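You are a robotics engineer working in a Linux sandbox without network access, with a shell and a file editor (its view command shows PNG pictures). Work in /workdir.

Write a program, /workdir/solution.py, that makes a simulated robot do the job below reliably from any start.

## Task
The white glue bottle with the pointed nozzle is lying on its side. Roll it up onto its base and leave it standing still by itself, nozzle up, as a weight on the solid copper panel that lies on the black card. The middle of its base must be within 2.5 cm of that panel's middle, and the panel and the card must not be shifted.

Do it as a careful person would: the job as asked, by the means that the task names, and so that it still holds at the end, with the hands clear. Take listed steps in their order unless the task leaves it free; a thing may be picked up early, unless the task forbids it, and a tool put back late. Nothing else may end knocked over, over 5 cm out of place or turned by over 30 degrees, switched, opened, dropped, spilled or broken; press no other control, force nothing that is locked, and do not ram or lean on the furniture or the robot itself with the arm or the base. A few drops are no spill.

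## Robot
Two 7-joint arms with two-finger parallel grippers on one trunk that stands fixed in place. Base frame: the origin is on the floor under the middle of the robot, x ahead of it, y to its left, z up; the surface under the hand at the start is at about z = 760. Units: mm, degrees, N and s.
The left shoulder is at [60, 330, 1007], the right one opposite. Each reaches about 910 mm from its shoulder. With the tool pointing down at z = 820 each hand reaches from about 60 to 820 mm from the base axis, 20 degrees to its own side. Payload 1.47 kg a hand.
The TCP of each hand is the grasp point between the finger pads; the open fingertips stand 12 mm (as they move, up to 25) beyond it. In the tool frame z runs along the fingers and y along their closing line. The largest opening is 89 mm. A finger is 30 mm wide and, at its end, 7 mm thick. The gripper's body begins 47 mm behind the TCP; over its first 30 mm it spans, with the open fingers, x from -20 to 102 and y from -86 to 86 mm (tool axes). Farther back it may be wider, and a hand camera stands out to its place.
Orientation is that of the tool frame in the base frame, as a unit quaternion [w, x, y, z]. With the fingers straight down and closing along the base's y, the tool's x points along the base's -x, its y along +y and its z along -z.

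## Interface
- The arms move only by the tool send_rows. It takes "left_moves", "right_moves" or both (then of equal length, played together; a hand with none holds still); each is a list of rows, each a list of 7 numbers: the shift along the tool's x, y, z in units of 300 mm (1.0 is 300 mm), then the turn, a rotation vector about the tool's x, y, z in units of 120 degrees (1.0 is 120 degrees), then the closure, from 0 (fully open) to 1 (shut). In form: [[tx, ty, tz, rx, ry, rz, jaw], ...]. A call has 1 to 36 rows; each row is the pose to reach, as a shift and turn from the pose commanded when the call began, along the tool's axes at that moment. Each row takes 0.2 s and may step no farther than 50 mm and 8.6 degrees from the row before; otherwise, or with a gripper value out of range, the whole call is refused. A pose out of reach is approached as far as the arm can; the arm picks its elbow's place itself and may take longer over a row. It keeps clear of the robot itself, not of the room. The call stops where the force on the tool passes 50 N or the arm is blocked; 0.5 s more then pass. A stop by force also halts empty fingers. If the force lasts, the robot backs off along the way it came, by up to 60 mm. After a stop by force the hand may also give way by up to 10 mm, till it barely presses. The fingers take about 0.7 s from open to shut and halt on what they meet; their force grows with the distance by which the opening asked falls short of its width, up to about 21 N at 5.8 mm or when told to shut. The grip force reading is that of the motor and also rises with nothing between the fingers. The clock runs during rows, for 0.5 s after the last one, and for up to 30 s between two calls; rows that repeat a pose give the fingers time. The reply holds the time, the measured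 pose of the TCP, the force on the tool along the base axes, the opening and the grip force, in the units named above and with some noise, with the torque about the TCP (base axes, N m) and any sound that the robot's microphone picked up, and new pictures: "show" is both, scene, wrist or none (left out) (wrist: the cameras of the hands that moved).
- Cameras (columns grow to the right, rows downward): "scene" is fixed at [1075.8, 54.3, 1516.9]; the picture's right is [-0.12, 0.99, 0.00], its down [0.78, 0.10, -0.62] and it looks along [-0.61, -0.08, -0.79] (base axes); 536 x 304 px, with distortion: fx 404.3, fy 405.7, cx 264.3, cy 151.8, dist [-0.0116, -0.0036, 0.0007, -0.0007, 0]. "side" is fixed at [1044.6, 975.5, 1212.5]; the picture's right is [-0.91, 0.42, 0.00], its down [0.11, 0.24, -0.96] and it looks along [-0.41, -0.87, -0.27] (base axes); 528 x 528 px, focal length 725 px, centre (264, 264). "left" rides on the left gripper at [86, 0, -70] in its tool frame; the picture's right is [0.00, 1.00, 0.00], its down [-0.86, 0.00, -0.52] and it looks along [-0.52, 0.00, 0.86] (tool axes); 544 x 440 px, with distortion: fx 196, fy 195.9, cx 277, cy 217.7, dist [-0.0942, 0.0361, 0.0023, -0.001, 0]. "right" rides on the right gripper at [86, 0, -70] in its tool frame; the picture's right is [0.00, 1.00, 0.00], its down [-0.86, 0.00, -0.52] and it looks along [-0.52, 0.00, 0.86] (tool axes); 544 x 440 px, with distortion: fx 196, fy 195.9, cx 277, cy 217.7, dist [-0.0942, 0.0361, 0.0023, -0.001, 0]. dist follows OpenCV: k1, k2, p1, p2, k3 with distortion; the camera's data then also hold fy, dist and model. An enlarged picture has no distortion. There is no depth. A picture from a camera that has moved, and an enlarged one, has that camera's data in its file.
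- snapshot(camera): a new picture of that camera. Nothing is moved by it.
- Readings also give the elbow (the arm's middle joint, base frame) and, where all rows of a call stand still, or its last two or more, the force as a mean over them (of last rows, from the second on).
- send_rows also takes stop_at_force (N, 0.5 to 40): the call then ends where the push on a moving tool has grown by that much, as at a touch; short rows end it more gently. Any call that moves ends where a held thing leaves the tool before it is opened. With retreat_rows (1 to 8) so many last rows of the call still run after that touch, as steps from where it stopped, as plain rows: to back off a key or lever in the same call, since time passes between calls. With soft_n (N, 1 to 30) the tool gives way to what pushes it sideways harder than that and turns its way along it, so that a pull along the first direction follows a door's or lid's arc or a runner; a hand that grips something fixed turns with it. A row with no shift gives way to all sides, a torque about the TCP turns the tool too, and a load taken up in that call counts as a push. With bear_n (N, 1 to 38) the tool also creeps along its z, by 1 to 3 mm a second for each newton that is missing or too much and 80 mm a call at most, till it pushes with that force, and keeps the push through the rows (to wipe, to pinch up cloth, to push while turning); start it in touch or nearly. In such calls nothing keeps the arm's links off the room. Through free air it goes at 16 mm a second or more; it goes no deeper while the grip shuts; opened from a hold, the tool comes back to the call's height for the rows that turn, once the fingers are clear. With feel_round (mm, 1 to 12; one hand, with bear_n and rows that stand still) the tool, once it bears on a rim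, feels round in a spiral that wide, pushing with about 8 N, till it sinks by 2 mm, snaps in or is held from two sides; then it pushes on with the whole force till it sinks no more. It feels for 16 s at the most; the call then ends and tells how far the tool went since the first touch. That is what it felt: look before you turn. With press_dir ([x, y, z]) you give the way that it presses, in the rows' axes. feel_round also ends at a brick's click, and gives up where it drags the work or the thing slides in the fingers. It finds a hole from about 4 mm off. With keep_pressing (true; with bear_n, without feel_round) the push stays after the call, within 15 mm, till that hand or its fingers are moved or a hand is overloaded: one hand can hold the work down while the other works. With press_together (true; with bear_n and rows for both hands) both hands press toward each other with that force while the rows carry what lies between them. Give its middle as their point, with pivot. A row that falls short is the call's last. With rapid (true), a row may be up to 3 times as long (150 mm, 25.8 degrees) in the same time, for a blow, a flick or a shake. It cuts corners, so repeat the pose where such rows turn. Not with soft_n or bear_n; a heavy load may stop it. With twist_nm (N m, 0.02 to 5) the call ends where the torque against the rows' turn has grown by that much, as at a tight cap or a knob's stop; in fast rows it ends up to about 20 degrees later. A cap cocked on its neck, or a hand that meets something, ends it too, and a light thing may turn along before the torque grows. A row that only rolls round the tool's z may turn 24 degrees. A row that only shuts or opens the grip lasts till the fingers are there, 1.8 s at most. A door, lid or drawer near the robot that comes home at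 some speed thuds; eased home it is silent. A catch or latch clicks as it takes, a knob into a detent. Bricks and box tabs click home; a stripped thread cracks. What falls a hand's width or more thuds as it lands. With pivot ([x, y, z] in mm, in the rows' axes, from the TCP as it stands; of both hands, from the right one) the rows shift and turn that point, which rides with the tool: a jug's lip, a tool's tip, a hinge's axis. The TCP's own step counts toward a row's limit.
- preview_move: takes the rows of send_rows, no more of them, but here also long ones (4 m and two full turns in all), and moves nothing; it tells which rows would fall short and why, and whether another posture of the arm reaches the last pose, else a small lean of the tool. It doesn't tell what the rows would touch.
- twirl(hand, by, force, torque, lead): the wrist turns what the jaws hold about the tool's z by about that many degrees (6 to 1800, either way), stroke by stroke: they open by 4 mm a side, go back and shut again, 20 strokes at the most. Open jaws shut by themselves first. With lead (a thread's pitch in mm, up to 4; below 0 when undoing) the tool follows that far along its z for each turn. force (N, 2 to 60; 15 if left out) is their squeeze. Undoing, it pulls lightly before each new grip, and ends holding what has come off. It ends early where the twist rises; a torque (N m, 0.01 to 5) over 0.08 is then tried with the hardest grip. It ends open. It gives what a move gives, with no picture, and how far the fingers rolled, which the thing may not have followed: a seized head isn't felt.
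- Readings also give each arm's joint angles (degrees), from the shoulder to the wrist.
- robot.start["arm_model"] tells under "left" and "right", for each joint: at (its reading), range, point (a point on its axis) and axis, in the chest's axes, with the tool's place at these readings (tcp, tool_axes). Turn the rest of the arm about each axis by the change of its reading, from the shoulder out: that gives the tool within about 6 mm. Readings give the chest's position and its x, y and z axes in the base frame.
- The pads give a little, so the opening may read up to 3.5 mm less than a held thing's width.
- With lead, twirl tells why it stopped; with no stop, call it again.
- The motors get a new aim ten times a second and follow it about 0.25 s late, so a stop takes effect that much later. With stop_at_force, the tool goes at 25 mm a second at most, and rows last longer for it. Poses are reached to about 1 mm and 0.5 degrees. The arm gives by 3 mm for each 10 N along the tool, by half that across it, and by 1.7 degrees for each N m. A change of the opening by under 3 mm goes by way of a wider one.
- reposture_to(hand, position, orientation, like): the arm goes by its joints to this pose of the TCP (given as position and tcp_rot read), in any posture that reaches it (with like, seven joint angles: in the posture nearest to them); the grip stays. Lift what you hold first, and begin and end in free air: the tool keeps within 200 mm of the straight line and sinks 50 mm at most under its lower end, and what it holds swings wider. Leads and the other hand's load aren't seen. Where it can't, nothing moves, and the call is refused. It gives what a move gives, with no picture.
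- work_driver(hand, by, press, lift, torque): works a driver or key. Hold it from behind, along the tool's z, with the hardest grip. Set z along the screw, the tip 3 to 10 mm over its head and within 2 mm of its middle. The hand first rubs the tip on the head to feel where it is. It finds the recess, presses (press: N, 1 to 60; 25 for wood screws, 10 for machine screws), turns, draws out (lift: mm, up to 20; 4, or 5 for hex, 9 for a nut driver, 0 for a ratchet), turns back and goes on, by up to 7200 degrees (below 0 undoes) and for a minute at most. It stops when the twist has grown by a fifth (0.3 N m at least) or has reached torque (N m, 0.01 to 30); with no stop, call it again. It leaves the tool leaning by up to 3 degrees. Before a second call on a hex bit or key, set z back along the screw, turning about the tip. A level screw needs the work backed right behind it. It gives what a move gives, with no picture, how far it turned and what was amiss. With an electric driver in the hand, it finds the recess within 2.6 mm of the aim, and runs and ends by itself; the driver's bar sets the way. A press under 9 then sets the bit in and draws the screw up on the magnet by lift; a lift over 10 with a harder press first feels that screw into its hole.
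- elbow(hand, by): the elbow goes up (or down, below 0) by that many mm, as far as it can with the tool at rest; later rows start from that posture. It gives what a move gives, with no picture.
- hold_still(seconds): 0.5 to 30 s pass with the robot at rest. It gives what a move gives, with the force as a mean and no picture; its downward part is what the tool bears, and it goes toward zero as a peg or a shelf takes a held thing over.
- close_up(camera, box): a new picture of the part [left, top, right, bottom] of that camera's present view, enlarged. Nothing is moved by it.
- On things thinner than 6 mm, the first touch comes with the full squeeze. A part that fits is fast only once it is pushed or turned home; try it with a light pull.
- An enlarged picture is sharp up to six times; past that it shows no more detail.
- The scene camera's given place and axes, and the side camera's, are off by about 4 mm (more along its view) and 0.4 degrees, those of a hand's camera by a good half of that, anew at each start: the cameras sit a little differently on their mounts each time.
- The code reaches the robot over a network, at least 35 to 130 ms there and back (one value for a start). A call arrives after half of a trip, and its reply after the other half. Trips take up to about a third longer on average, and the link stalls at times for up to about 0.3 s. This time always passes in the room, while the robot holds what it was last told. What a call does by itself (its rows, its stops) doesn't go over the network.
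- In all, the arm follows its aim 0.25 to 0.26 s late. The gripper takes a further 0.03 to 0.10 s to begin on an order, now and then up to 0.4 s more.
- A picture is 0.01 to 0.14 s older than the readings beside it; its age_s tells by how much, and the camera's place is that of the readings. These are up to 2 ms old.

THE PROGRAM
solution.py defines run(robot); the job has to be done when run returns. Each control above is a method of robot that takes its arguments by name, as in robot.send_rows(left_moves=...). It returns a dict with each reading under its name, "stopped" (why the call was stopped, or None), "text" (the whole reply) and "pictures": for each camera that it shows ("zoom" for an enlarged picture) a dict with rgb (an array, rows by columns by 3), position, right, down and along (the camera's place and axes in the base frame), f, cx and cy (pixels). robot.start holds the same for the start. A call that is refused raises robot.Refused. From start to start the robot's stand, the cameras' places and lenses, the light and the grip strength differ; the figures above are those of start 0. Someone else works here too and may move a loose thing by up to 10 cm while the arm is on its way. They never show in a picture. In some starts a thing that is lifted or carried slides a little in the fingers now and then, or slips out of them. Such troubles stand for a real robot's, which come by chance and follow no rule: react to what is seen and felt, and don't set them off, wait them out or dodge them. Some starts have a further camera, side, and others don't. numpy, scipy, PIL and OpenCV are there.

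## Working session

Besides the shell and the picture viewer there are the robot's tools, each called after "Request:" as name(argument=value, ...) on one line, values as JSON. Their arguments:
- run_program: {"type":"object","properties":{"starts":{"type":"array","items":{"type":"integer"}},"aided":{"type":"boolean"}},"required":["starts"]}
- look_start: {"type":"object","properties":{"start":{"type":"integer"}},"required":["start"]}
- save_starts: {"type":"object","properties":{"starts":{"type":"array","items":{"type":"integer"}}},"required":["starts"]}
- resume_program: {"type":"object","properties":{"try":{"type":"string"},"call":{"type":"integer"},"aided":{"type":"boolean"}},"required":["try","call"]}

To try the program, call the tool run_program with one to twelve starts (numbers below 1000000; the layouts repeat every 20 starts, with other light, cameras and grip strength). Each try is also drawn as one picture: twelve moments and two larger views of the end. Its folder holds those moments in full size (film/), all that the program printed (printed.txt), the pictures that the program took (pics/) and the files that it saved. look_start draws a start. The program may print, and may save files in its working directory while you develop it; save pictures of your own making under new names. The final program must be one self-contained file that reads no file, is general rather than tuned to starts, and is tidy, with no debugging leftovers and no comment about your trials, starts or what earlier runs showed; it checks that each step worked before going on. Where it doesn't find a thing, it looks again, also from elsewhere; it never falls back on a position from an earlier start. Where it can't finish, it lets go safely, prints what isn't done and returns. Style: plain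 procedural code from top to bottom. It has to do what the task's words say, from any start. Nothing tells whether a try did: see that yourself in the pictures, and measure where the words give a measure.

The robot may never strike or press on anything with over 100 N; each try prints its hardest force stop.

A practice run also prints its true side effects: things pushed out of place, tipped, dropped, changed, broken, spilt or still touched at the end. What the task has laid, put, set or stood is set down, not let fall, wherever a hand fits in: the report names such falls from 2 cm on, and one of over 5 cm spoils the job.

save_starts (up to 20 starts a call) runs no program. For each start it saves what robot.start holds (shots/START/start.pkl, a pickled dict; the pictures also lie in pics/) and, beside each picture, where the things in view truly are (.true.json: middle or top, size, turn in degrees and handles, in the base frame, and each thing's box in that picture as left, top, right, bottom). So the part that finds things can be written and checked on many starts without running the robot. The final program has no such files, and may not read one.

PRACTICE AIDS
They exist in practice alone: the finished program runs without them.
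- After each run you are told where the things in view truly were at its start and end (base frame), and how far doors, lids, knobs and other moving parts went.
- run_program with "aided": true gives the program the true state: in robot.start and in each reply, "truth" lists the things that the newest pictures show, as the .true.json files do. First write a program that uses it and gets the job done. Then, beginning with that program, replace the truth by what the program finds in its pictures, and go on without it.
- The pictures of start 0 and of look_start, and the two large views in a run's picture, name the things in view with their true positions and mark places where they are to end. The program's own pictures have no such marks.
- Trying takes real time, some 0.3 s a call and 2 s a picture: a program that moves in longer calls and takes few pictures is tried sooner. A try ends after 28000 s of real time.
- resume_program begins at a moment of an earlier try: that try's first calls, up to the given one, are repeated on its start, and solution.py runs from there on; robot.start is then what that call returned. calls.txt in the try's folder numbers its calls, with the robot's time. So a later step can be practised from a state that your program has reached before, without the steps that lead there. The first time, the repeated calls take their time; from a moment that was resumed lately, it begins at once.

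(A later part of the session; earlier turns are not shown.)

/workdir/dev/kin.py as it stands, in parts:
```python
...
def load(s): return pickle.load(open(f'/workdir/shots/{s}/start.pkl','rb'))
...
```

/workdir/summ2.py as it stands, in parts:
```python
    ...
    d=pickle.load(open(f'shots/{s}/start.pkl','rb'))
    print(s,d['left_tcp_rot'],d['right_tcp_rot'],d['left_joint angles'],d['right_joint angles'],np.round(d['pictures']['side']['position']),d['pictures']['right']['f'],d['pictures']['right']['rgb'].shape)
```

View /tmp/a.png

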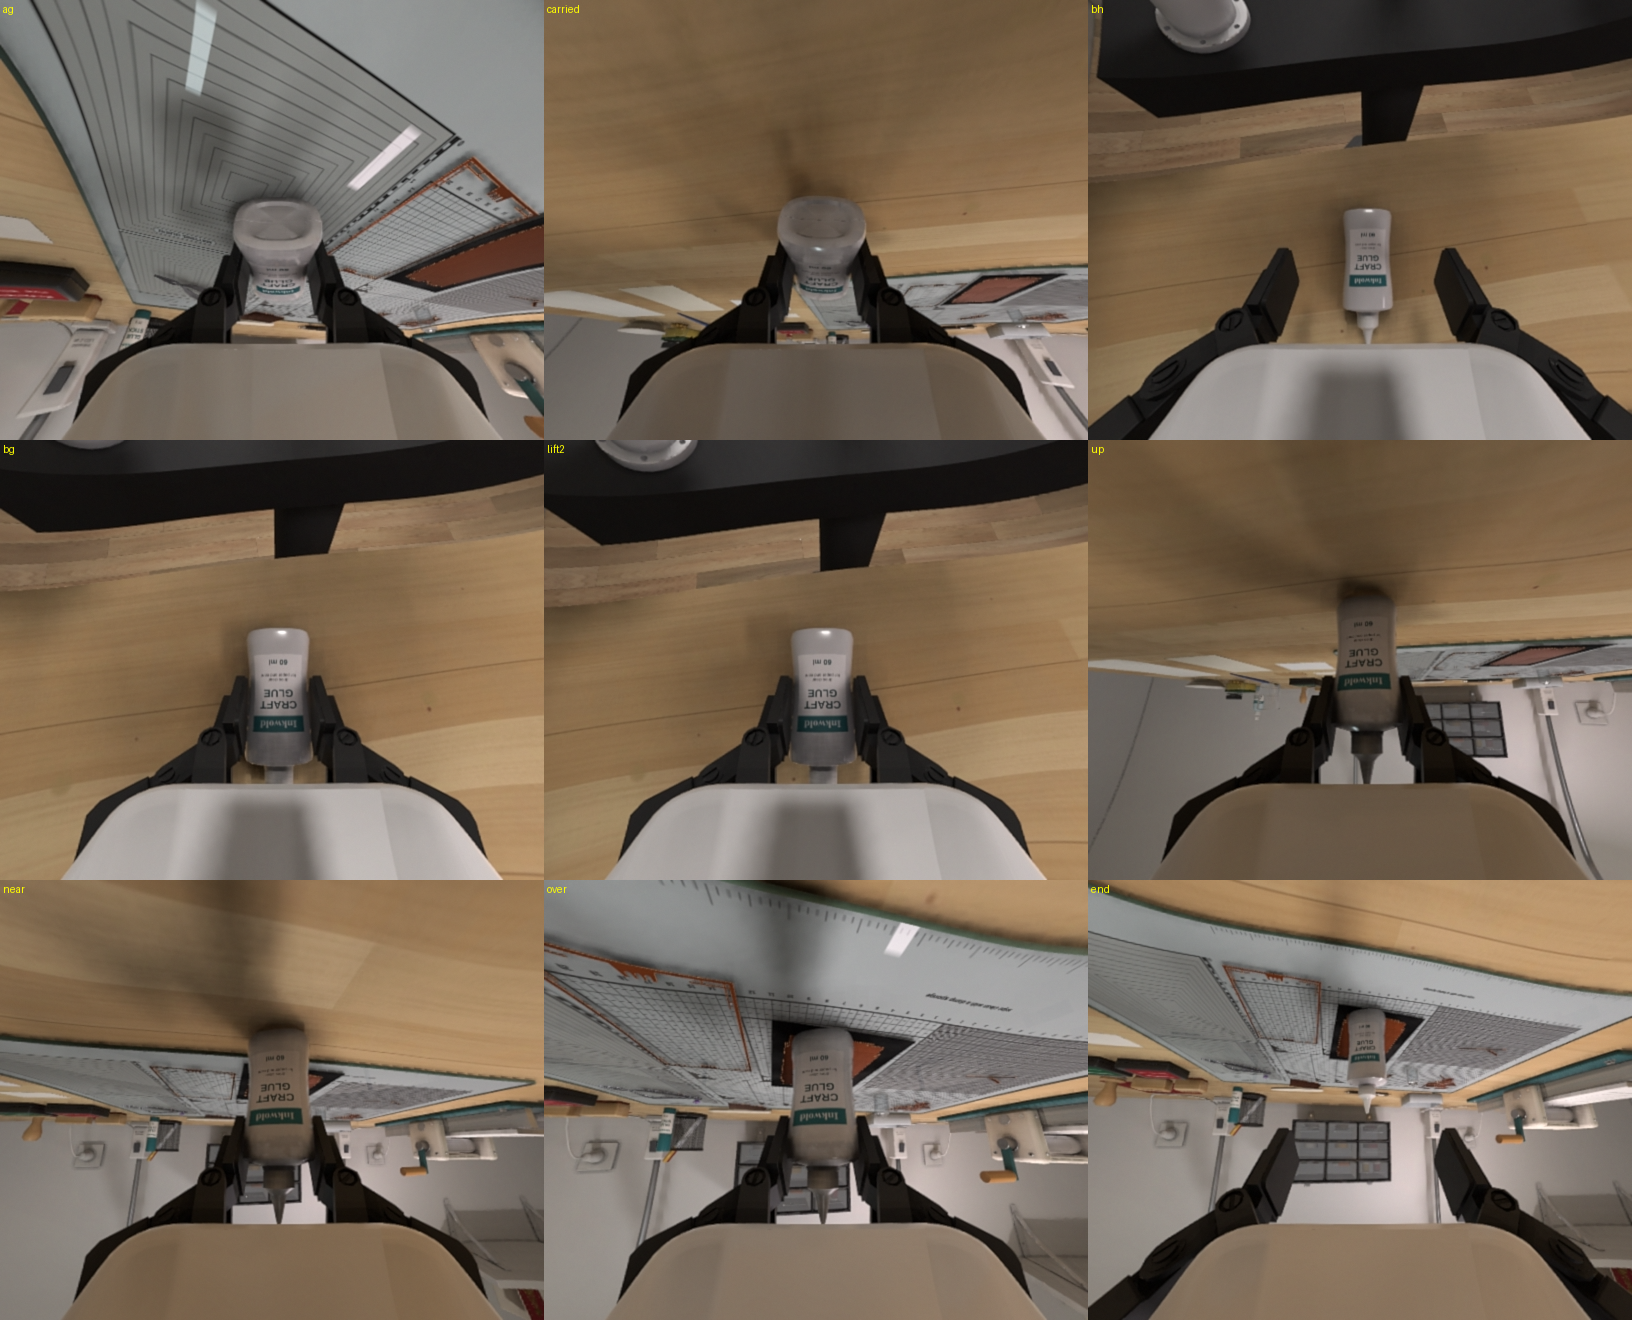

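```bash
cd /workdir; python3 - <<'E'
import pickle,sys
from PIL import Image,ImageDraw
M=Image.new('RGB',(536*3,306*5))
for r,st in enumerate([0,2,3,19,16]):
    S=pickle.load(open(f'/workdir/runs/003_start{st}/shots.pkl','rb'))
    for k,n in enumerate(['ah','near','end']):
        s=[s for s in S if s['name']==n][-1]
        if 'zoom' not in s['pics']: continue
        i=Image.fromarray(s['pics']['zoom']['rgb']);ImageDraw.Draw(i).text((3,3),f'{st} {n}',fill=(255,255,0));M.paste(i,(k*536,r*306))
M.save('/tmp/a.png')
E
```

```text
(no output)
```

View /tmp/a.png

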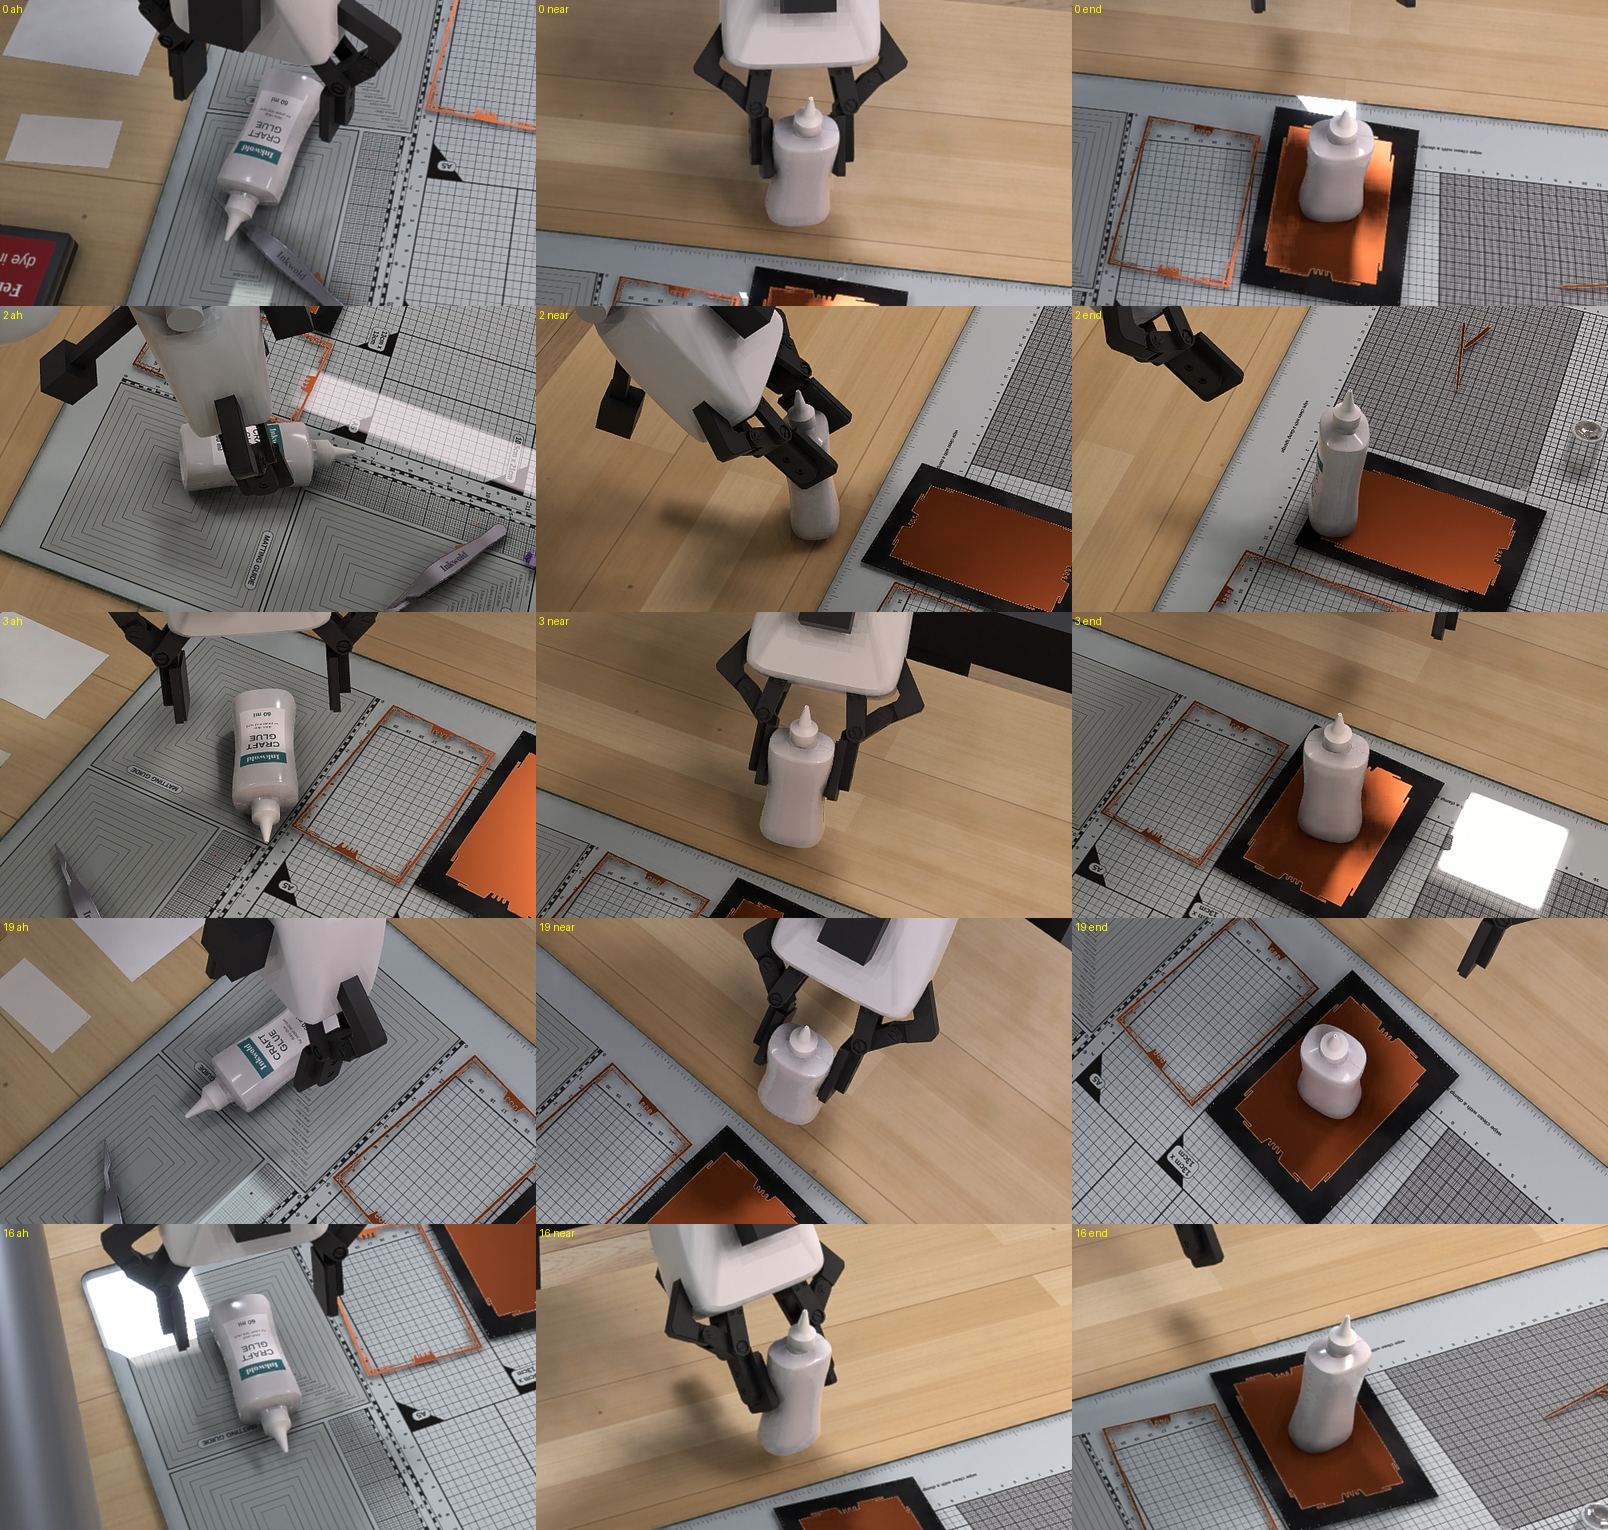

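```bash
cd /workdir/dev; cat > util.py <<'E'
import json,pickle,numpy as np,cv2
from PIL import Image
def loadpic(path):
    c=json.load(open(path+'.json'))
    for k in ('position','right','down','along','dist'):
        if k in c: c[k]=np.array(c[k],float)
    c['rgb']=np.array(Image.open(path+'.png').convert('RGB'));return c
def proj(c,P):
    v=P-c['position'];z=v@c['along'];x=v@c['right']/z;y=v@c['down']/z
    if 'dist' in c:
        k1,k2,p1,p2,k3=c['dist'];r=x*x+y*y;g=1+r*(k1+r*(k2+r*k3))
        x,y=x*g+2*p1*x*y+p2*(r+2*x*x),y*g+p1*(r+2*y*y)+2*p2*x*y
    return np.stack([c['cx']+c['f']*x,c['cy']+c.get('fy',c['f'])*y],-1)
def samp(c,P):
    uv=proj(c,P).astype(np.float32);return cv2.remap(c['rgb'],uv[...,0],uv[...,1],cv2.INTER_CUBIC)
E
python3 - <<'E'
from util import *
def rect(c,b,a,w,off=np.zeros(3)):
    S,T=np.meshgrid(np.arange(-10,125,.1),np.arange(-30,30,.1))
    im=samp(c,b+off+S[...,None]*a+T[...,None]*w).copy()
    for s in range(0,121,10): cv2.line(im,((s+10)*10,0),((s+10)*10,12),(255,0,0),1);cv2.putText(im,str(s),((s+10)*10,25),0,.4,(255,0,0))
    for t in range(-20,21,10): cv2.line(im,(0,(t+30)*10),(15,(t+30)*10),(255,0,0),1)
    return im
h=np.radians(-9);a=np.array([np.cos(h),np.sin(h),0]);w=np.array([-a[1],a[0],0]);b=np.array([758,-145,780.5])-57*a
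c=loadpic('../runs/002_start0/pics/015_zoom');i1=rect(c,b,a,w,np.array([0,0,15.]))
c=loadpic('../runs/002_start0/pics/004_zoom');v=b+50*a-c['position'];m=np.cross(a,v);m/=np.linalg.norm(m);print(m,v/np.linalg.norm(v));i2=rect(c,b,a,m)
c=loadpic('../runs/002_start0/pics/002_zoom');v=b+50*a-c['position'];m=np.cross(a,v);m/=np.linalg.norm(m);print(m,v/np.linalg.norm(v));i3=rect(c,b,a,m)
Image.fromarray(np.vstack([i1,i2,i3])).save('/tmp/a.png')
E
```

```text
[ 0.05494709  0.34692227 -0.93628295] [-0.23761497 -0.90621755 -0.34972686]
[ 0.14834049  0.93658499 -0.31749592] [-0.39175945 -0.23912954 -0.88844898]
```

View /tmp/a.png

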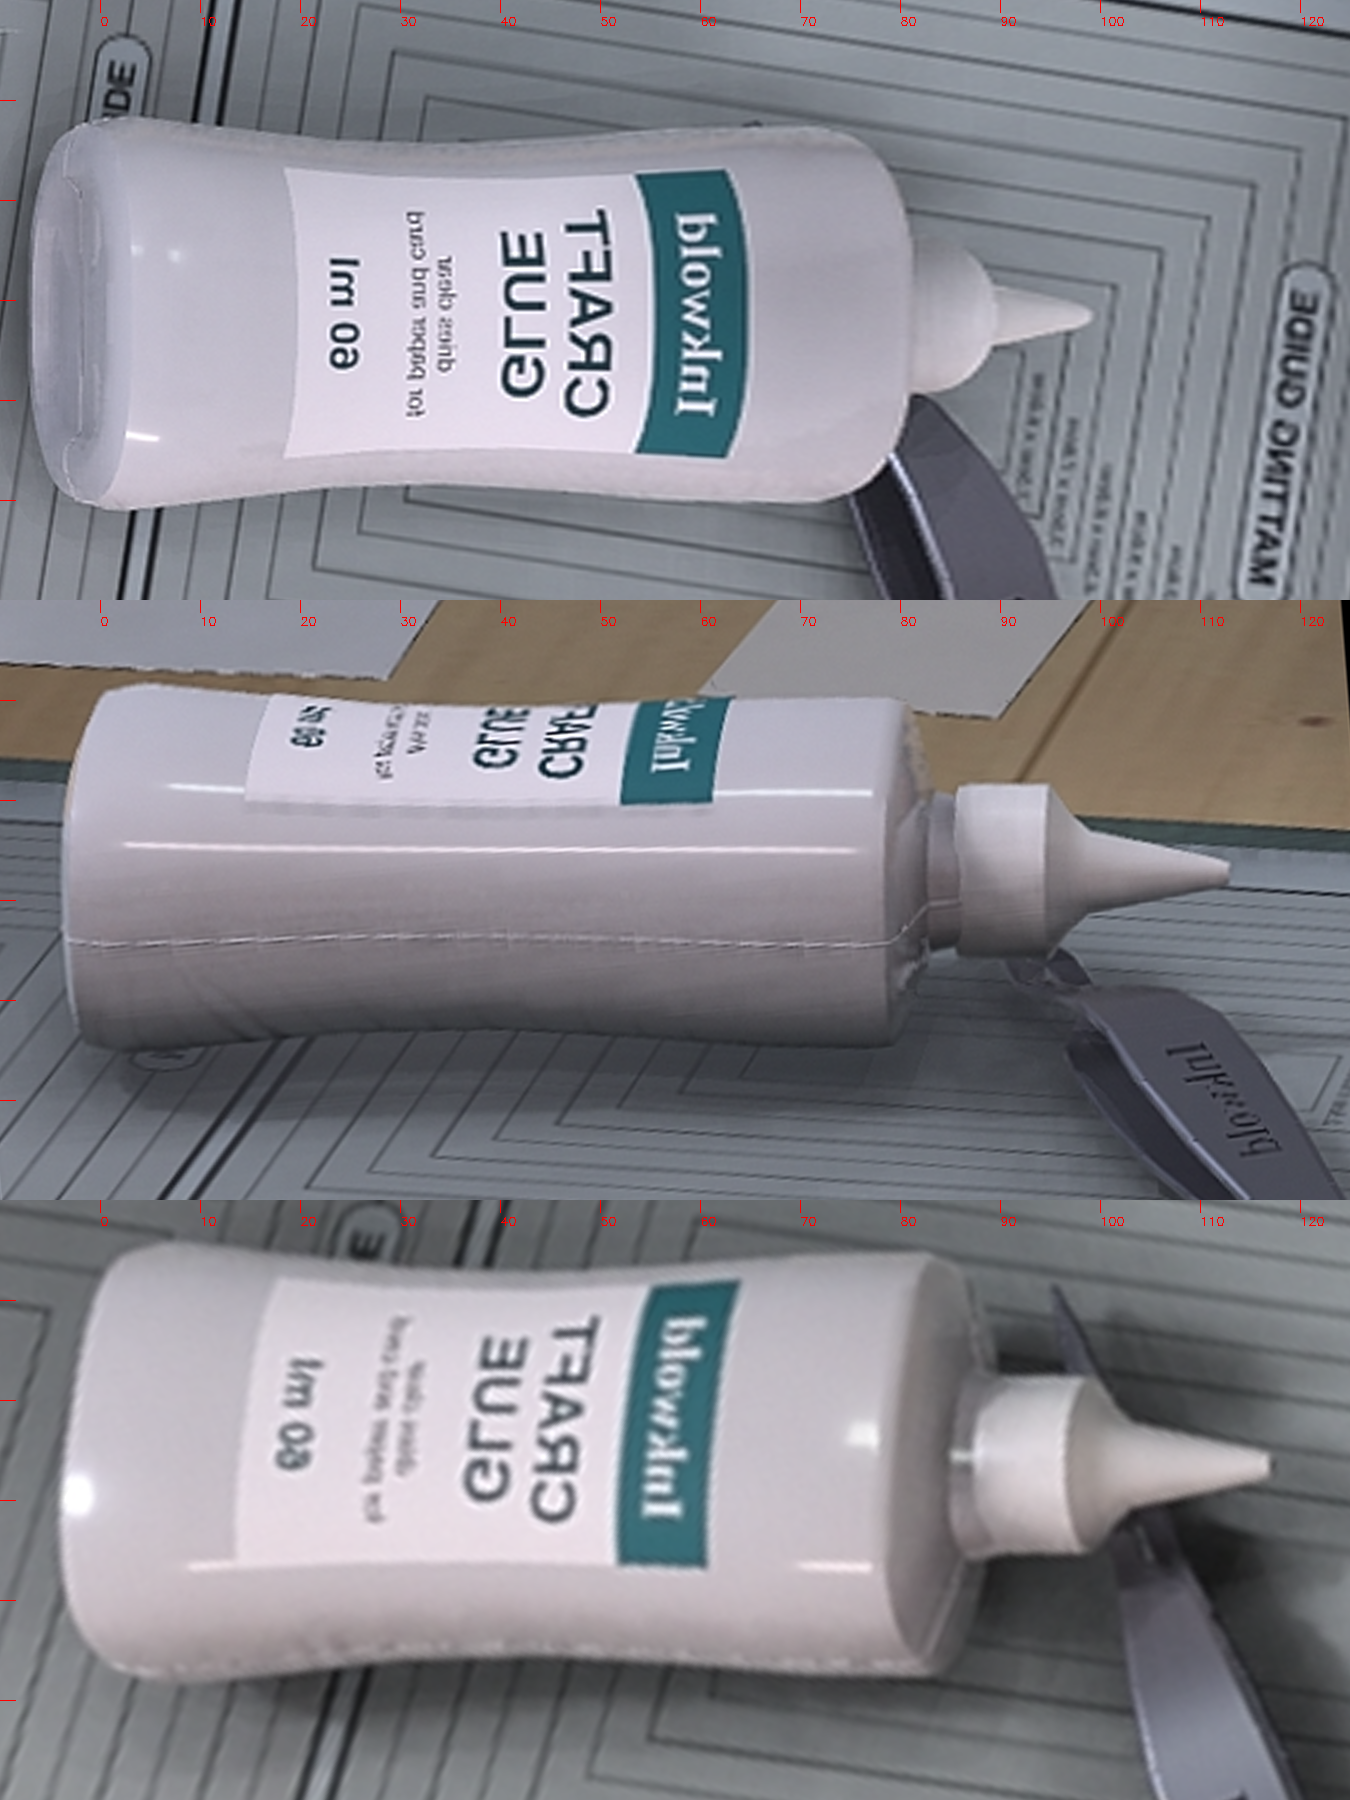

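```bash
cd /workdir/dev; python3 - <<'E'
import pickle,numpy as np
for s in range(20):
    d=pickle.load(open(f'../shots/{s}/start.pkl','rb'))
    p=d['pictures'];c=p['right'];w,x,y,z=d['right_tcp_rot']
    print(s,[(k,v.get('model'),np.round(v.get('dist',[]),3).tolist()[:2]) for k,v in p.items()],np.round(c['position']-d['right_position']),np.round(c['along'],2))
E
cat > vis.py <<'E'
import cv2
import numpy as np
from scipy.spatial import cKDTree
from scipy.spatial.transform import Rotation

DESK = 760.0
UP = np.array([0.0, 0.0, 1.0])

# The bottle's frame: origin in the middle of its base, z toward the nozzle, x across its wide side.
# Rings of its skin: height, half width, half thickness, squareness.
RINGS = np.array([
    [0, 19.5, 13.5, 2.6], [2, 21.2, 15.3, 2.6], [6, 22, 16, 2.6], [14, 21.6, 15.7, 2.6], [24, 20.3, 14.9, 2.6],
    [34, 19.3, 14.3, 2.6], [44, 19.2, 14.3, 2.6], [56, 20, 14.9, 2.6], [68, 21.1, 15.5, 2.6], [80, 21.4, 15.7, 2.6],
    [83, 17, 12.5, 2.4], [85, 8, 8, 2], [87, 8.5, 8.5, 2], [96, 8.5, 8.5, 2], [101, 4.2, 4.2, 2], [114, 1.2, 1.2, 2]])
# Print on the label: lower and upper edge, half width, darkness.
PRINT = [(56.5, 65.5, 15, 1.0), (59.3, 62.7, 10, 0.55), (47.8, 52.3, 10.3, 0.5), (41.3, 45.8, 8.3, 0.5),
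         (35.3, 36.9, 6, 0.22), (32.2, 33.8, 10.3, 0.22), (23.8, 26.8, 5.7, 0.42)]
MIDDLE = np.array([0.0, 0.0, 50.0])
BAND = 61.0


def skin():
    angle = np.linspace(0, 2 * np.pi, 40, endpoint=False)
    height, wide, thick, power = RINGS.T[:, :, None]
    radius = (abs(np.cos(angle)) ** power + abs(np.sin(angle)) ** power) ** (-1 / power)
    return np.stack([wide * radius * np.cos(angle), thick * radius * np.sin(angle), height + 0 * angle], -1)


def label():
    x, z = np.meshgrid(np.arange(-17, 17.1, 0.25), np.arange(19, 70.1, 0.25))
    ink = np.zeros(x.shape)
    for low, high, half, dark in PRINT:
        ink[(z >= low) & (z <= high) & (abs(x) <= half)] = dark
    wide, thick, power = (np.interp(z, RINGS[:, 0], RINGS[:, k]) for k in (1, 2, 3))
    y = thick * (1 - (abs(x) / wide) ** power) ** (1 / power)
    return np.stack([x, y, z], -1), ink


SKIN = skin()
LABEL, INK = label()


def unit(vector):
    return vector / np.linalg.norm(vector)


def project(picture, points):
    ray = points - picture['position']
    depth = np.maximum(ray @ picture['along'], 1.0)
    x, y = ray @ picture['right'] / depth, ray @ picture['down'] / depth
    if 'dist' in picture:
        k1, k2, p1, p2, k3 = picture['dist']
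        r = np.minimum(x * x + y * y, 4.0)
        gain = 1 + r * (k1 + r * (k2 + r * k3))
        x, y = x * gain + 2 * p1 * x * y + p2 * (r + 2 * x * x), y * gain + 2 * p2 * x * y + p1 * (r + 2 * y * y)
    return np.stack([picture['cx'] + picture['f'] * x, picture['cy'] + picture.get('fy', picture['f']) * y], -1)


def sample(image, pixels):
    return cv2.remap(image, pixels.astype(np.float32), None, cv2.INTER_LINEAR, borderMode=cv2.BORDER_REPLICATE)


def blur(image, sigma):
    return cv2.GaussianBlur(image, (0, 0), sigma)


def disc(size):
    return cv2.getStructuringElement(cv2.MORPH_ELLIPSE, (size, size))


SCALE = 2.0
EPS = 0.012
CLOSE = 5


def view_of(picture, point, half=100):
    """The picture redrawn as seen straight toward point, at a fixed scale, with maps of its edges and ink."""
    along = unit(point - picture['position'])
    right = unit(np.cross(picture['down'], along))
    down = np.cross(along, right)
    steps = np.arange(-half * SCALE, half * SCALE + 1) / SCALE
    pixels = project(picture, point + steps[None, :, None] * right + steps[:, None, None] * down)
    rgb = sample(picture['rgb'].astype(np.float32), pixels)
    plain = blur(np.log(cv2.morphologyEx(blur(rgb, 0.7), cv2.MORPH_CLOSE, disc(CLOSE)) + 20), 1.0)
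    plain = np.dstack([plain.mean(2), 2 * (plain[..., 0] - plain[..., 1]), 2 * (plain[..., 2] - plain[..., 1])])
    gy, gx = np.gradient(plain, axis=(0, 1))
    edges = np.dstack([(gx * gx - gy * gy).sum(2), (2 * gx * gy).sum(2)])
    edges /= (gx * gx + gy * gy).sum(2)[..., None] + EPS ** 2
    red = blur(rgb[..., 0], 0.7) + 5
    ink = 1 - red / cv2.morphologyEx(red, cv2.MORPH_CLOSE, disc(25))
    return dict(position=picture['position'], right=right, down=down, along=along, cx=half * SCALE, cy=half * SCALE,
                f=SCALE * np.linalg.norm(point - picture['position']), rgb=rgb, edges=edges, ink=ink, maps={})


def outline(view, pose, count=120):
    """Points of the bottle's outline in this view (bottle frame), and the doubled direction across it at each."""
    points = SKIN @ pose[:3, :3].T + pose[:3, 3]
    pixels = project(view, points)
    corner = pixels.min((0, 1)) - 2
    fine = np.int32(np.rint((pixels - corner) * 2))
    mask = np.zeros(fine.max((0, 1))[::-1] + 4, np.uint8)
    for k in range(len(fine) - 1):
        cv2.fillConvexPoly(mask, cv2.convexHull(fine[k:k + 2].reshape(-1, 2)), 1)
    rim = max(cv2.findContours(mask, cv2.RETR_EXTERNAL, cv2.CHAIN_APPROX_NONE)[0], key=len)[:, 0] / 2 + corner
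    pick = np.linspace(0, len(rim), count, endpoint=False).astype(int)
    dx, dy = (np.roll(rim, -6, 0) - np.roll(rim, 6, 0))[pick].T
    angle = 2 * np.arctan2(dx, -dy)
    nearest = cKDTree(pixels.reshape(-1, 2)).query(rim[pick])[1]
    depth = (points.reshape(-1, 3)[nearest] - view['position']) @ view['along']
    x, y = ((rim[pick] - [view['cx'], view['cy']]) / view['f']).T
    seen = view['position'] + depth[:, None] * (view['along'] + np.outer(x, view['right']) + np.outer(y, view['down']))
    return (seen - pose[:3, 3]) @ pose[:3, :3], np.stack([np.cos(angle), np.sin(angle)], -1)


def match(view, pose, poses, sigma):
    """How well the outline and the label agree with the view, for poses close to pose, blurred by sigma mm."""
    if sigma not in view['maps']:
        view['maps'][sigma] = blur(view['edges'], sigma * SCALE * 0.7), blur(view['ink'], sigma * SCALE)
    edges, ink = view['maps'][sigma]
    rim, across = outline(view, pose)
    eye = (view['position'] - pose[:3, 3]) @ pose[:3, :3]
    step = 5 if sigma < 2 else 10
    side = np.sign(eye[1]) or 1
    points = np.vstack([rim, (LABEL[::step, 3::step] * [side, side, 1]).reshape(-1, 3)])
    pixels = project(view, points @ poses[:, :3, :3].transpose(0, 2, 1) + poses[:, None, :3, 3])
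    shape = (sample(edges, pixels[:, :len(rim)]) * across).sum(2).mean(1)
    model = blur(INK, sigma * 4)[::step, 3::step].ravel()
    seen = sample(ink, pixels[:, len(rim):])
    seen = seen - seen.mean(1, keepdims=True)
    printed = seen @ unit(model - model.mean()) / np.sqrt((seen ** 2).sum(1) + 0.04 ** 2 * len(model))
    return shape, printed


def merit(shape, printed):
    return shape + 2 * np.maximum(printed - 0.45, 0)


def nudge(pose, changes):
    """Poses shifted (mm) and turned (degrees) about the bottle's middle, along its own axes."""
    moves = np.tile(np.eye(4), (len(changes), 1, 1))
    moves[:, :3, :3] = Rotation.from_rotvec(changes[:, 3:], degrees=True).as_matrix()
    moves[:, :3, 3] = changes[:, :3] + MIDDLE - moves[:, :3, :3] @ MIDDLE
    return pose @ moves


def refine(view, pose, spread, sigmas=(3, 3, 3, 1.5, 1.5, 1.5, 1.5, .8, .8, .8, .8, .8, .8)):
    random = np.random.default_rng(0)
    spread = np.array(spread, float)
    mean, root = np.zeros(6), np.eye(6)
    for sigma in sigmas:
        tries = mean + random.standard_normal((200, 6)) @ root.T
        scores = merit(*match(view, nudge(pose, mean[None] * spread)[0], nudge(pose, tries * spread), sigma))
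        best = tries[np.argsort(0.004 * (tries ** 2).sum(1) - scores)[:20]]
        root = np.linalg.cholesky(0.75 * (best - mean).T @ (best - mean) / 20 + 0.15 * root @ root.T)
        mean = best.mean(0)
    pose = nudge(pose, mean[None] * spread)
    shape, printed = match(view, pose[0], pose, 0.8)
    return pose[0], shape[0], printed[0]


def pose_at(base, heading, standing):
    ahead = np.array([np.cos(np.radians(heading)), np.sin(np.radians(heading)), 0])
    axis, front = (UP, -ahead) if standing else (ahead, UP)
    pose = np.eye(4)
    pose[:3] = np.column_stack([np.cross(front, axis), front, axis, base])
    return pose
E
cat > data.py <<'E'
import pickle,glob,numpy as np,cv2
from scipy.spatial.transform import Rotation as Rot
def true_pose(t,pose_at):
    # valid for bottles that started label-up and were turned about their wide axis
    hd=t['yaw']+90
    P=pose_at(np.zeros(3),hd,False)
    w=P[:3,0].copy();a=P[:3,2].copy()
    ang=90-t['tilt']
    R=Rot.from_rotvec(np.cross(a,[0,0,1])*np.radians(ang)).as_matrix()
    P[:3,:3]=R@P[:3,:3];P[:3,3]=np.array(t['centre'])-57*P[:3,2]
    if t['tilt']>80:P[2,3]+=.5
    return P
def shots(pat='003_*'):
    for f in sorted(glob.glob(f'/workdir/runs/{pat}/shots.pkl')):
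        for s in pickle.load(open(f,'rb')):
            s['run']=f.split('/')[-2];yield s
def tile(ims,cols):
    H=max(i.shape[0] for i in ims);W=max(i.shape[1] for i in ims)
    M=np.zeros((H*((len(ims)+cols-1)//cols),W*cols,3),np.uint8)
    for k,i in enumerate(ims): M[(k//cols)*H:(k//cols)*H+i.shape[0],(k%cols)*W:(k%cols)*W+i.shape[1]]=i
    return M
E
cat > t1.py <<'E'
from vis import *;from data import *;import time
from PIL import Image
np.set_printoptions(precision=1,suppress=True)
ims=[]
for s in shots():
    if s['name'] not in('a0','ah','at','b0','bh','bg','up','near','over','end'):continue
    T=true_pose(s['bottle'],pose_at)
    for cam,pic in s['pics'].items():
        t=time.time()
        v=view_of(pic,T[:3,:3]@MIDDLE+T[:3,3])
        held=s['name'] in('up','near','over')
        sp=[3,4,4,5,2,3] if held else [5,5,3,0,0,8] if s['name']=='end' else [5,3,5,0,5,0]
        P,sh,pr=refine(v,T,sp)
        D=np.linalg.inv(T)@P
        print(s['run'],s['name'],cam,D[:3,:3]@MIDDLE+D[:3,3]-MIDDLE,Rot.from_matrix(D[:3,:3]).as_rotvec(degrees=True),'%.2f %.2f  %.2fs'%(sh,pr,time.time()-t))
        if s['run'].endswith(('start2','start16')):
            im=np.clip(v['rgb']*1.2,0,255).astype(np.uint8).copy()
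            for p in project(v,outline(v,P)[0]@P[:3,:3].T+P[:3,3]): cv2.circle(im,tuple(np.int32(np.rint(p))),1,(255,0,0),-1)
            im=im[60:-60,60:-60].copy();cv2.putText(im,'%s %.2f %.2f'%(s['name'],sh,pr),(3,12),0,.45,(255,255,0));ims.append(im)
Image.fromarray(tile(ims,6)).save('/tmp/a.png')
E
python3 t1.py
```

```text
0 [('scene', 'radial', [-0.012, -0.004]), ('right', 'radial', [-0.094, 0.036]), ('left', 'radial', [-0.094, 0.036]), ('side', None, [])] [-85.   0.  71.] [ 0.52 -0.   -0.86]
1 [('scene', 'radial', [-0.012, -0.004]), ('right', 'radial', [-0.094, 0.036]), ('left', 'radial', [-0.094, 0.036]), ('side', None, [])] [-86.  -0.  70.] [ 0.52 -0.   -0.86]
2 [('scene', 'radial', [-0.012, -0.004]), ('right', 'radial', [-0.094, 0.036]), ('left', 'radial', [-0.094, 0.036]), ('side', None, [])] [-85.   0.  71.] [ 0.52 -0.   -0.86]
3 [('scene', 'radial', [-0.012, -0.004]), ('right', 'radial', [-0.094, 0.036]), ('left', 'radial', [-0.094, 0.036]), ('side', None, [])] [-85.   1.  71.] [ 0.52 -0.   -0.86]
4 [('scene', 'radial', [-0.012, -0.004]), ('right', 'radial', [-0.094, 0.036]), ('left', 'radial', [-0.094, 0.036]), ('side', None, [])] [-85.   0.  71.] [ 0.52 -0.   -0.86]
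5 [('scene', 'radial', [-0.012, -0.004]), ('right', 'radial', [-0.094, 0.036]), ('left', 'radial', [-0.094, 0.036]), ('side', None, [])] [-86.   1.  70.] [ 0.52 -0.   -0.86]
6 [('scene', 'radial', [-0.012, -0.004]), ('right', 'radial', [-0.094, 0.036]), ('left', 'radial', [-0.094, 0.036]), ('side', None, [])] [-86.   1.  71.] [ 0.52 -0.   -0.86]
7 [('scene', 'radial', [-0.012, -0.004]), ('right', 'radial', [-0.094, 0.036]), ('left', 'radial', [-0.094, 0.036]), ('side', None, [])] [-85.  -1.  71.] [ 0.52 -0.   -0.85]
8 [('scene', 'radial', [-0.012, -0.004]), ('right', 'radial', [-0.094, 0.036]), ('left', 'radial', [-0.094, 0.036]), ('side', None, [])] [-85.   1.  71.] [ 0.52 -0.   -0.86]
9 [('scene', 'radial', [-0.012, -0.004]), ('right', 'radial', [-0.094, 0.036]), ('left', 'radial', [-0.094, 0.036]), ('side', None, [])] [-86.  -0.  71.] [ 0.52  0.   -0.85]
10 [('scene', 'radial', [-0.012, -0.004]), ('right', 'radial', [-0.094, 0.036]), ('left', 'radial', [-0.094, 0.036]), ('side', None, [])] [-86.  -1.  71.] [ 0.52  0.   -0.86]
11 [('scene', 'radial', [-0.012, -0.004]), ('right', 'radial', [-0.094, 0.036]), ('left', 'radial', [-0.094, 0.036]), ('side', None, [])] [-85.   0.  71.] [ 0.52 -0.   -0.86]
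12 [('scene', 'radial', [-0.012, -0.004]), ('right', 'radial', [-0.094, 0.036]), ('left', 'radial', [-0.094, 0.036]), ('side', None, [])] [-86.   1.  71.] [ 0.52 -0.   -0.86]
13 [('scene', 'radial', [-0.012, -0.004]), ('right', 'radial', [-0.094, 0.036]), ('left', 'radial', [-0.094, 0.036]), ('side', None, [])] [-85.  -1.  71.] [ 0.52 -0.   -0.86]
14 [('scene', 'radial', [-0.012, -0.004]), ('right', 'radial', [-0.094, 0.036]), ('left', 'radial', [-0.094, 0.036]), ('side', None, [])] [-86.   0.  70.] [ 0.52 -0.   -0.86]
15 [('scene', 'radial', [-0.012, -0.004]), ('right', 'radial', [-0.094, 0.036]), ('left', 'radial', [-0.094, 0.036]), ('side', None, [])] [-85.   1.  71.] [ 0.52 -0.   -0.86]
16 [('scene', 'radial', [-0.012, -0.004]), ('right', 'radial', [-0.094, 0.036]), ('left', 'radial', [-0.094, 0.036]), ('side', None, [])] [-86.  -1.  71.] [ 0.52  0.   -0.86]
17 [('scene', 'radial', [-0.012, -0.004]), ('right', 'radial', [-0.094, 0.036]), ('left', 'radial', [-0.094, 0.036]), ('side', None, [])] [-85.  -1.  71.] [ 0.52  0.   -0.86]
18 [('scene', 'radial', [-0.012, -0.004]), ('right', 'radial', [-0.094, 0.036]), ('left', 'radial', [-0.094, 0.036]), ('side', None, [])] [-86.   1.  71.] [ 0.52  0.   -0.86]
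19 [('scene', 'radial', [-0.012, -0.004]), ('right', 'radial', [-0.094, 0.036]), ('left', 'radial', [-0.094, 0.036]), ('side', None, [])] [-86.   1.  71.] [ 0.52 -0.   -0.86]
003_start0 a0 right [-0.9 -7.1  5. ] [0.  0.2 0. ] 0.82 0.92  0.78s
003_start0 ah right [ 0.8 -5.1  5.2] [0. 0. 0.] 0.76 0.92  0.68s
003_start0 ah zoom [-4.4 -1.7  0.1] [0. 0. 0.] 0.72 0.94  0.68s
003_start0 at right [ 0.7 -3.1  4. ] [ 0.  -0.1  0. ] 0.71 0.60  0.61s
003_start0 b0 right [ 1.  -4.5  3.9] [ 0.  -0.5  0. ] 0.91 0.92  0.59s
003_start0 bh right [ 1.3 -4.8 -3. ] [ 0.  -0.6  0. ] 0.85 0.95  0.65s
003_start0 bh zoom [-5.   0.6  1. ] [0.  2.4 0. ] 0.39 -0.10  0.68s
003_start0 bg right [ 1.1 -5.  -3.1] [ 0.  -0.5  0. ] 0.64 0.93  0.67s
003_start0 up right [ 1.2 -5.6 -2.6] [-3.5 -0.7 -2.6] 0.54 0.76  0.53s
003_start0 up zoom [-2.5 -0.7  0.7] [-2.  -0.8  0.4] 0.84 -0.03  0.66s
003_start0 near right [ 0.8 -5.8 -3.1] [-2.  -0.2 -1.1] 0.58 0.77  0.64s
003_start0 near zoom [-1.2  1.  -3.2] [-1.6  0.6  0.2] 0.84 -0.02  0.64s
003_start0 over right [ 0.4 -5.9 -2.7] [-2.2 -0.2 -1.2] 0.55 0.76  0.54s
003_start0 over zoom [-2.   1.  -4.3] [-1.4  0.2  0.8] 0.83 -0.08  0.76s
003_start0 end right [ 0.2 -3.5 -3.4] [0. 0. 0.] 0.67 0.95  0.69s
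003_start0 end zoom [-2.9 -1.6 -1. ] [ 0.  -0.  -0.5] 0.87 0.00  0.67s
003_start1 a0 right [-4.4 -1.5  2.1] [ 0.  -0.4  0. ] 0.65 0.79  0.70s
003_start1 ah right [-1.  -0.9 -2.3] [ 0.  -0.7  0. ] 0.40 0.93  0.63s
003_start1 ah zoom [-1.6 -7.6 -1.6] [ 0.  -0.2  0. ] 0.55 0.93  0.65s
003_start1 ah right [-1.8 -1.  -0.2] [ 0.  -0.5  0. ] 0.78 0.90  0.59s
003_start1 ah zoom [-0.6 -6.5 -1.3] [0.  0.2 0. ] 0.65 0.76  0.65s
003_start1 at right [-2.1  0.9 -1.3] [ 0.  -0.7  0. ] 0.70 0.34  0.58s
003_start16 a0 right [-2.5 -0.7 -2.5] [0.  0.1 0. ] 0.69 0.87  0.67s
003_start16 ah right [-2.3 -2.1  3.9] [ 0. -0.  0.] 0.59 0.95  0.40s
003_start16 ah zoom [-5.   1.6 -3.9] [0.  0.7 0. ] 0.40 0.87  0.37s
003_start16 ah right [-2.4 -3.1  6.4] [0.  0.1 0. ] 0.77 0.91  0.76s
003_start16 ah zoom [-4.4 -1.3 -5.6] [0.  0.6 0. ] 0.74 0.93  0.71s
003_start16 at right [-2.1 -1.2  5.7] [0. 0. 0.] 0.68 0.35  0.36s
003_start16 b0 right [-1.9 -2.4  5.2] [ 0.  -0.7  0. ] 0.92 0.91  0.36s
003_start16 bh right [-2.7 -4.4 -1. ] [ 0.  -0.4  0. ] 0.88 0.95  0.29s
003_start16 bh zoom [-5.9  1.4 -2.7] [ 0.  -0.7  0. ] 0.22 0.30  0.36s
003_start16 bg right [-2.2 -5.9 -1. ] [ 0.  -0.3  0. ] 0.68 0.93  0.35s
003_start16 up right [-1.5 -6.1  0. ] [-4.2 -1.2 -4.2] 0.53 0.72  0.36s
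003_start16 up zoom [-6.3  3.2  0.5] [-2.3 -0.5 -0.3] 0.87 -0.02  0.34s
003_start16 near right [-2.2 -5.9 -0.1] [-2.  -0.3 -1.6] 0.55 0.75  0.36s
003_start16 near zoom [-3.7  6.3 -1.3] [-1.2  0.8  1.5] 0.78 0.05  0.35s
003_start16 over right [-2.4 -6.3  0. ] [-2.3 -0.2 -1.5] 0.54 0.75  0.40s
003_start16 over zoom [-3.   6.2 -1.2] [-1.1  0.9  2.2] 0.74 0.02  0.32s
003_start16 end right [-2.7 -3.1 -1. ] [-0.  -0.  -0.4] 0.68 0.94  0.32s
003_start16 end zoom [-4.4  4.5  1.1] [-0.  -0.   2.7] 0.85 0.03  0.36s
003_start19 a0 right [-2.4  1.4  0.1] [ 0.  -0.1  0. ] 0.74 0.87  0.40s
003_start19 ah right [ 0.6  2.7 -5.6] [ 0.  -0.8  0. ] 0.60 0.95  0.35s
003_start19 ah zoom [-10.6   1.1  -9.9] [ 0.  -0.8  0. ] 0.46 0.29  0.35s
003_start19 ah right [ 0.4  2.2 -5.4] [ 0.  -0.8  0. ] 0.80 0.93  0.38s
003_start19 ah zoom [-10.6   1.4  -0.6] [ 0.  -1.1  0. ] 0.44 0.69  0.40s
003_start19 ah right [ 0.1  2.2 -5. ] [ 0.  -0.8  0. ] 0.78 0.91  0.34s
003_start19 ah zoom [-10.7   1.4  -0.5] [ 0.  -0.8  0. ] 0.56 0.75  0.39s
003_start19 at right [ 0.5 -7.   9.8] [ 0.  -0.3  0. ] 0.47 0.56  0.29s
003_start19 b0 right [-0.2  2.4 -5.9] [ 0.  -0.4  0. ] 0.92 0.92  0.35s
003_start19 bh right [-0.2  5.6 -1.8] [ 0.  -0.5  0. ] 0.88 0.94  0.36s
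003_start19 bh zoom [  8.7   1.7 -15.6] [ 0.  -6.8  0. ] 0.15 0.56  0.34s
003_start19 bg right [ 0.4  4.9 -1.9] [ 0.  -0.8  0. ] 0.74 0.93  0.34s
003_start19 up right [-0.4  4.7  0.2] [-2.   0.5 -2. ] 0.56 0.73  0.33s
003_start19 up zoom [-7.2 -0.2  5.6] [-1.4  0.8 -0.2] 0.81 -0.00  0.34s
003_start19 near right [-0.4  4.3  0.2] [-2.6  0.3  0.8] 0.59 0.72  0.32s
003_start19 near zoom [-7.9  1.7 -0.6] [-2.2  0.9  0.6] 0.83 0.05  0.35s
003_start19 over right [-0.3  4.8  0.1] [-2.6  0.6  1.3] 0.59 0.72  0.44s
003_start19 over zoom [-8.1  0.9  0.9] [-1.3  0.7  0.4] 0.88 0.03  0.49s
003_start19 end right [-0.1  7.4 -1. ] [ 0.   0.  -0.8] 0.68 0.94  0.40s
003_start19 end zoom [-7.8  1.3  0.7] [0.  0.  0.3] 0.96 0.02  0.45s
003_start2 a0 right [-0.7 -8.3  4.3] [ 0.  -0.1  0. ] 0.69 0.85  0.37s
003_start2 ah right [-4.8 -7.3  7. ] [ 0.  -2.2  0. ] 0.80 0.94  0.34s
003_start2 ah zoom [ 0.8 -0.1  0. ] [ 0.  -7.4  0. ] 0.24 -0.15  0.35s
003_start2 ah right [-0.  -6.9  7.5] [ 0.  -0.6  0. ] 0.76 0.90  0.34s
003_start2 ah zoom [  4.5   1.1 -10.1] [ 0.  -2.1  0. ] 0.23 0.60  0.34s
003_start2 at right [-3.4  3.1 -2.1] [ 0.  -3.5  0. ] 0.40 0.51  0.39s
003_start2 b0 right [ 0.9 -6.2  6.2] [ 0.  -0.2  0. ] 0.91 0.91  0.39s
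003_start2 bh right [ 0.9 -6.6 -3.9] [ 0. -0.  0.] 0.85 0.95  0.39s
003_start2 bh zoom [ 3.5  1.4 -4.1] [0.  1.1 0. ] 0.52 -0.13  0.38s
003_start2 bg right [ 0.6 -7.5 -3.4] [ 0.  -0.5  0. ] 0.63 0.92  0.42s
003_start2 up right [ -0.7 -13.1  -1.9] [-19.4   0.9  -0.1] 0.68 0.94  0.39s
003_start2 up zoom [ 3.1 -0.2  2.8] [-19.8   1.    0.4] 0.72 0.21  0.36s
003_start2 near right [ -2.1 -12.1  -3.5] [-13.9   1.4  -0.9] 0.60 0.94  0.38s
003_start2 near zoom [ 1.2 -0.6  3.7] [-13.9   1.   -0.3] 0.67 0.07  0.34s
003_start2 over right [ -1.5 -11.6  -3.2] [-14.4   1.3  -0.1] 0.62 0.94  0.35s
003_start2 over zoom [ 2.  -0.   3.9] [-13.9   0.8  -0.7] 0.59 0.31  0.34s
003_start2 end right [ -2.2 -10.6  -6. ] [-0.  -0.  -0.7] 0.65 0.93  0.36s
003_start2 end zoom [ 5.9  0.7 -3. ] [ 0.  -0.   3.9] 0.59 0.55  0.36s
003_start3 a0 right [-2.1 -6.7  4. ] [0.  0.5 0. ] 0.80 0.90  0.35s
003_start3 ah right [-2.  -3.3  1.8] [0.  0.6 0. ] 0.65 0.95  0.35s
003_start3 ah zoom [-4.2 -3.6 -2.8] [0.  0.7 0. ] 0.74 0.94  0.34s
003_start3 ah right [-1.3 -3.2  5.4] [0.  0.1 0. ] 0.75 0.91  0.34s
003_start3 ah zoom [-4.2 -4.7 -3.7] [0.  0.5 0. ] 0.77 0.95  0.35s
003_start3 at right [-1.4 -1.8  4.7] [ 0.  -0.1  0. ] 0.62 0.56  0.37s
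003_start3 b0 right [-0.8 -2.7  3.5] [0.  0.1 0. ] 0.91 0.92  0.36s
003_start3 bh right [-1.  -3.9 -2.1] [0.  0.2 0. ] 0.88 0.95  0.35s
003_start3 bh zoom [-0.4  0.2  4. ] [0.  0.4 0. ] 0.62 0.64  0.34s
003_start3 bg right [-0.5 -4.4 -1.8] [0.  0.2 0. ] 0.66 0.93  0.35s
003_start3 up right [-0.6 -4.9 -1. ] [-3.9  0.5  0.7] 0.53 0.75  0.35s
003_start3 up zoom [-1.8 -3.1 -3.5] [-1.4  0.  -1.9] 0.81 0.04  0.33s
003_start3 near right [-0.  -4.9 -0.4] [-3.   0.5  1.3] 0.58 0.73  0.33s
003_start3 near zoom [-3.9  0.9 -5.2] [-1.6  0.2  0.4] 0.83 -0.05  0.34s
003_start3 over right [-1.  -6.2 -0.6] [-3.   1.1  0.5] 0.49 0.72  0.35s
003_start3 over zoom [-4.6  0.3 -4.4] [-1.9  0.4 -0.2] 0.88 -0.07  0.34s
003_start3 end right [-0.3 -2.2 -1.8] [ 0. -0. -0.] 0.66 0.93  0.35s
003_start3 end zoom [-3.9 -0.8 -3.6] [0.  0.  2.4] 0.84 0.01  0.33s
```

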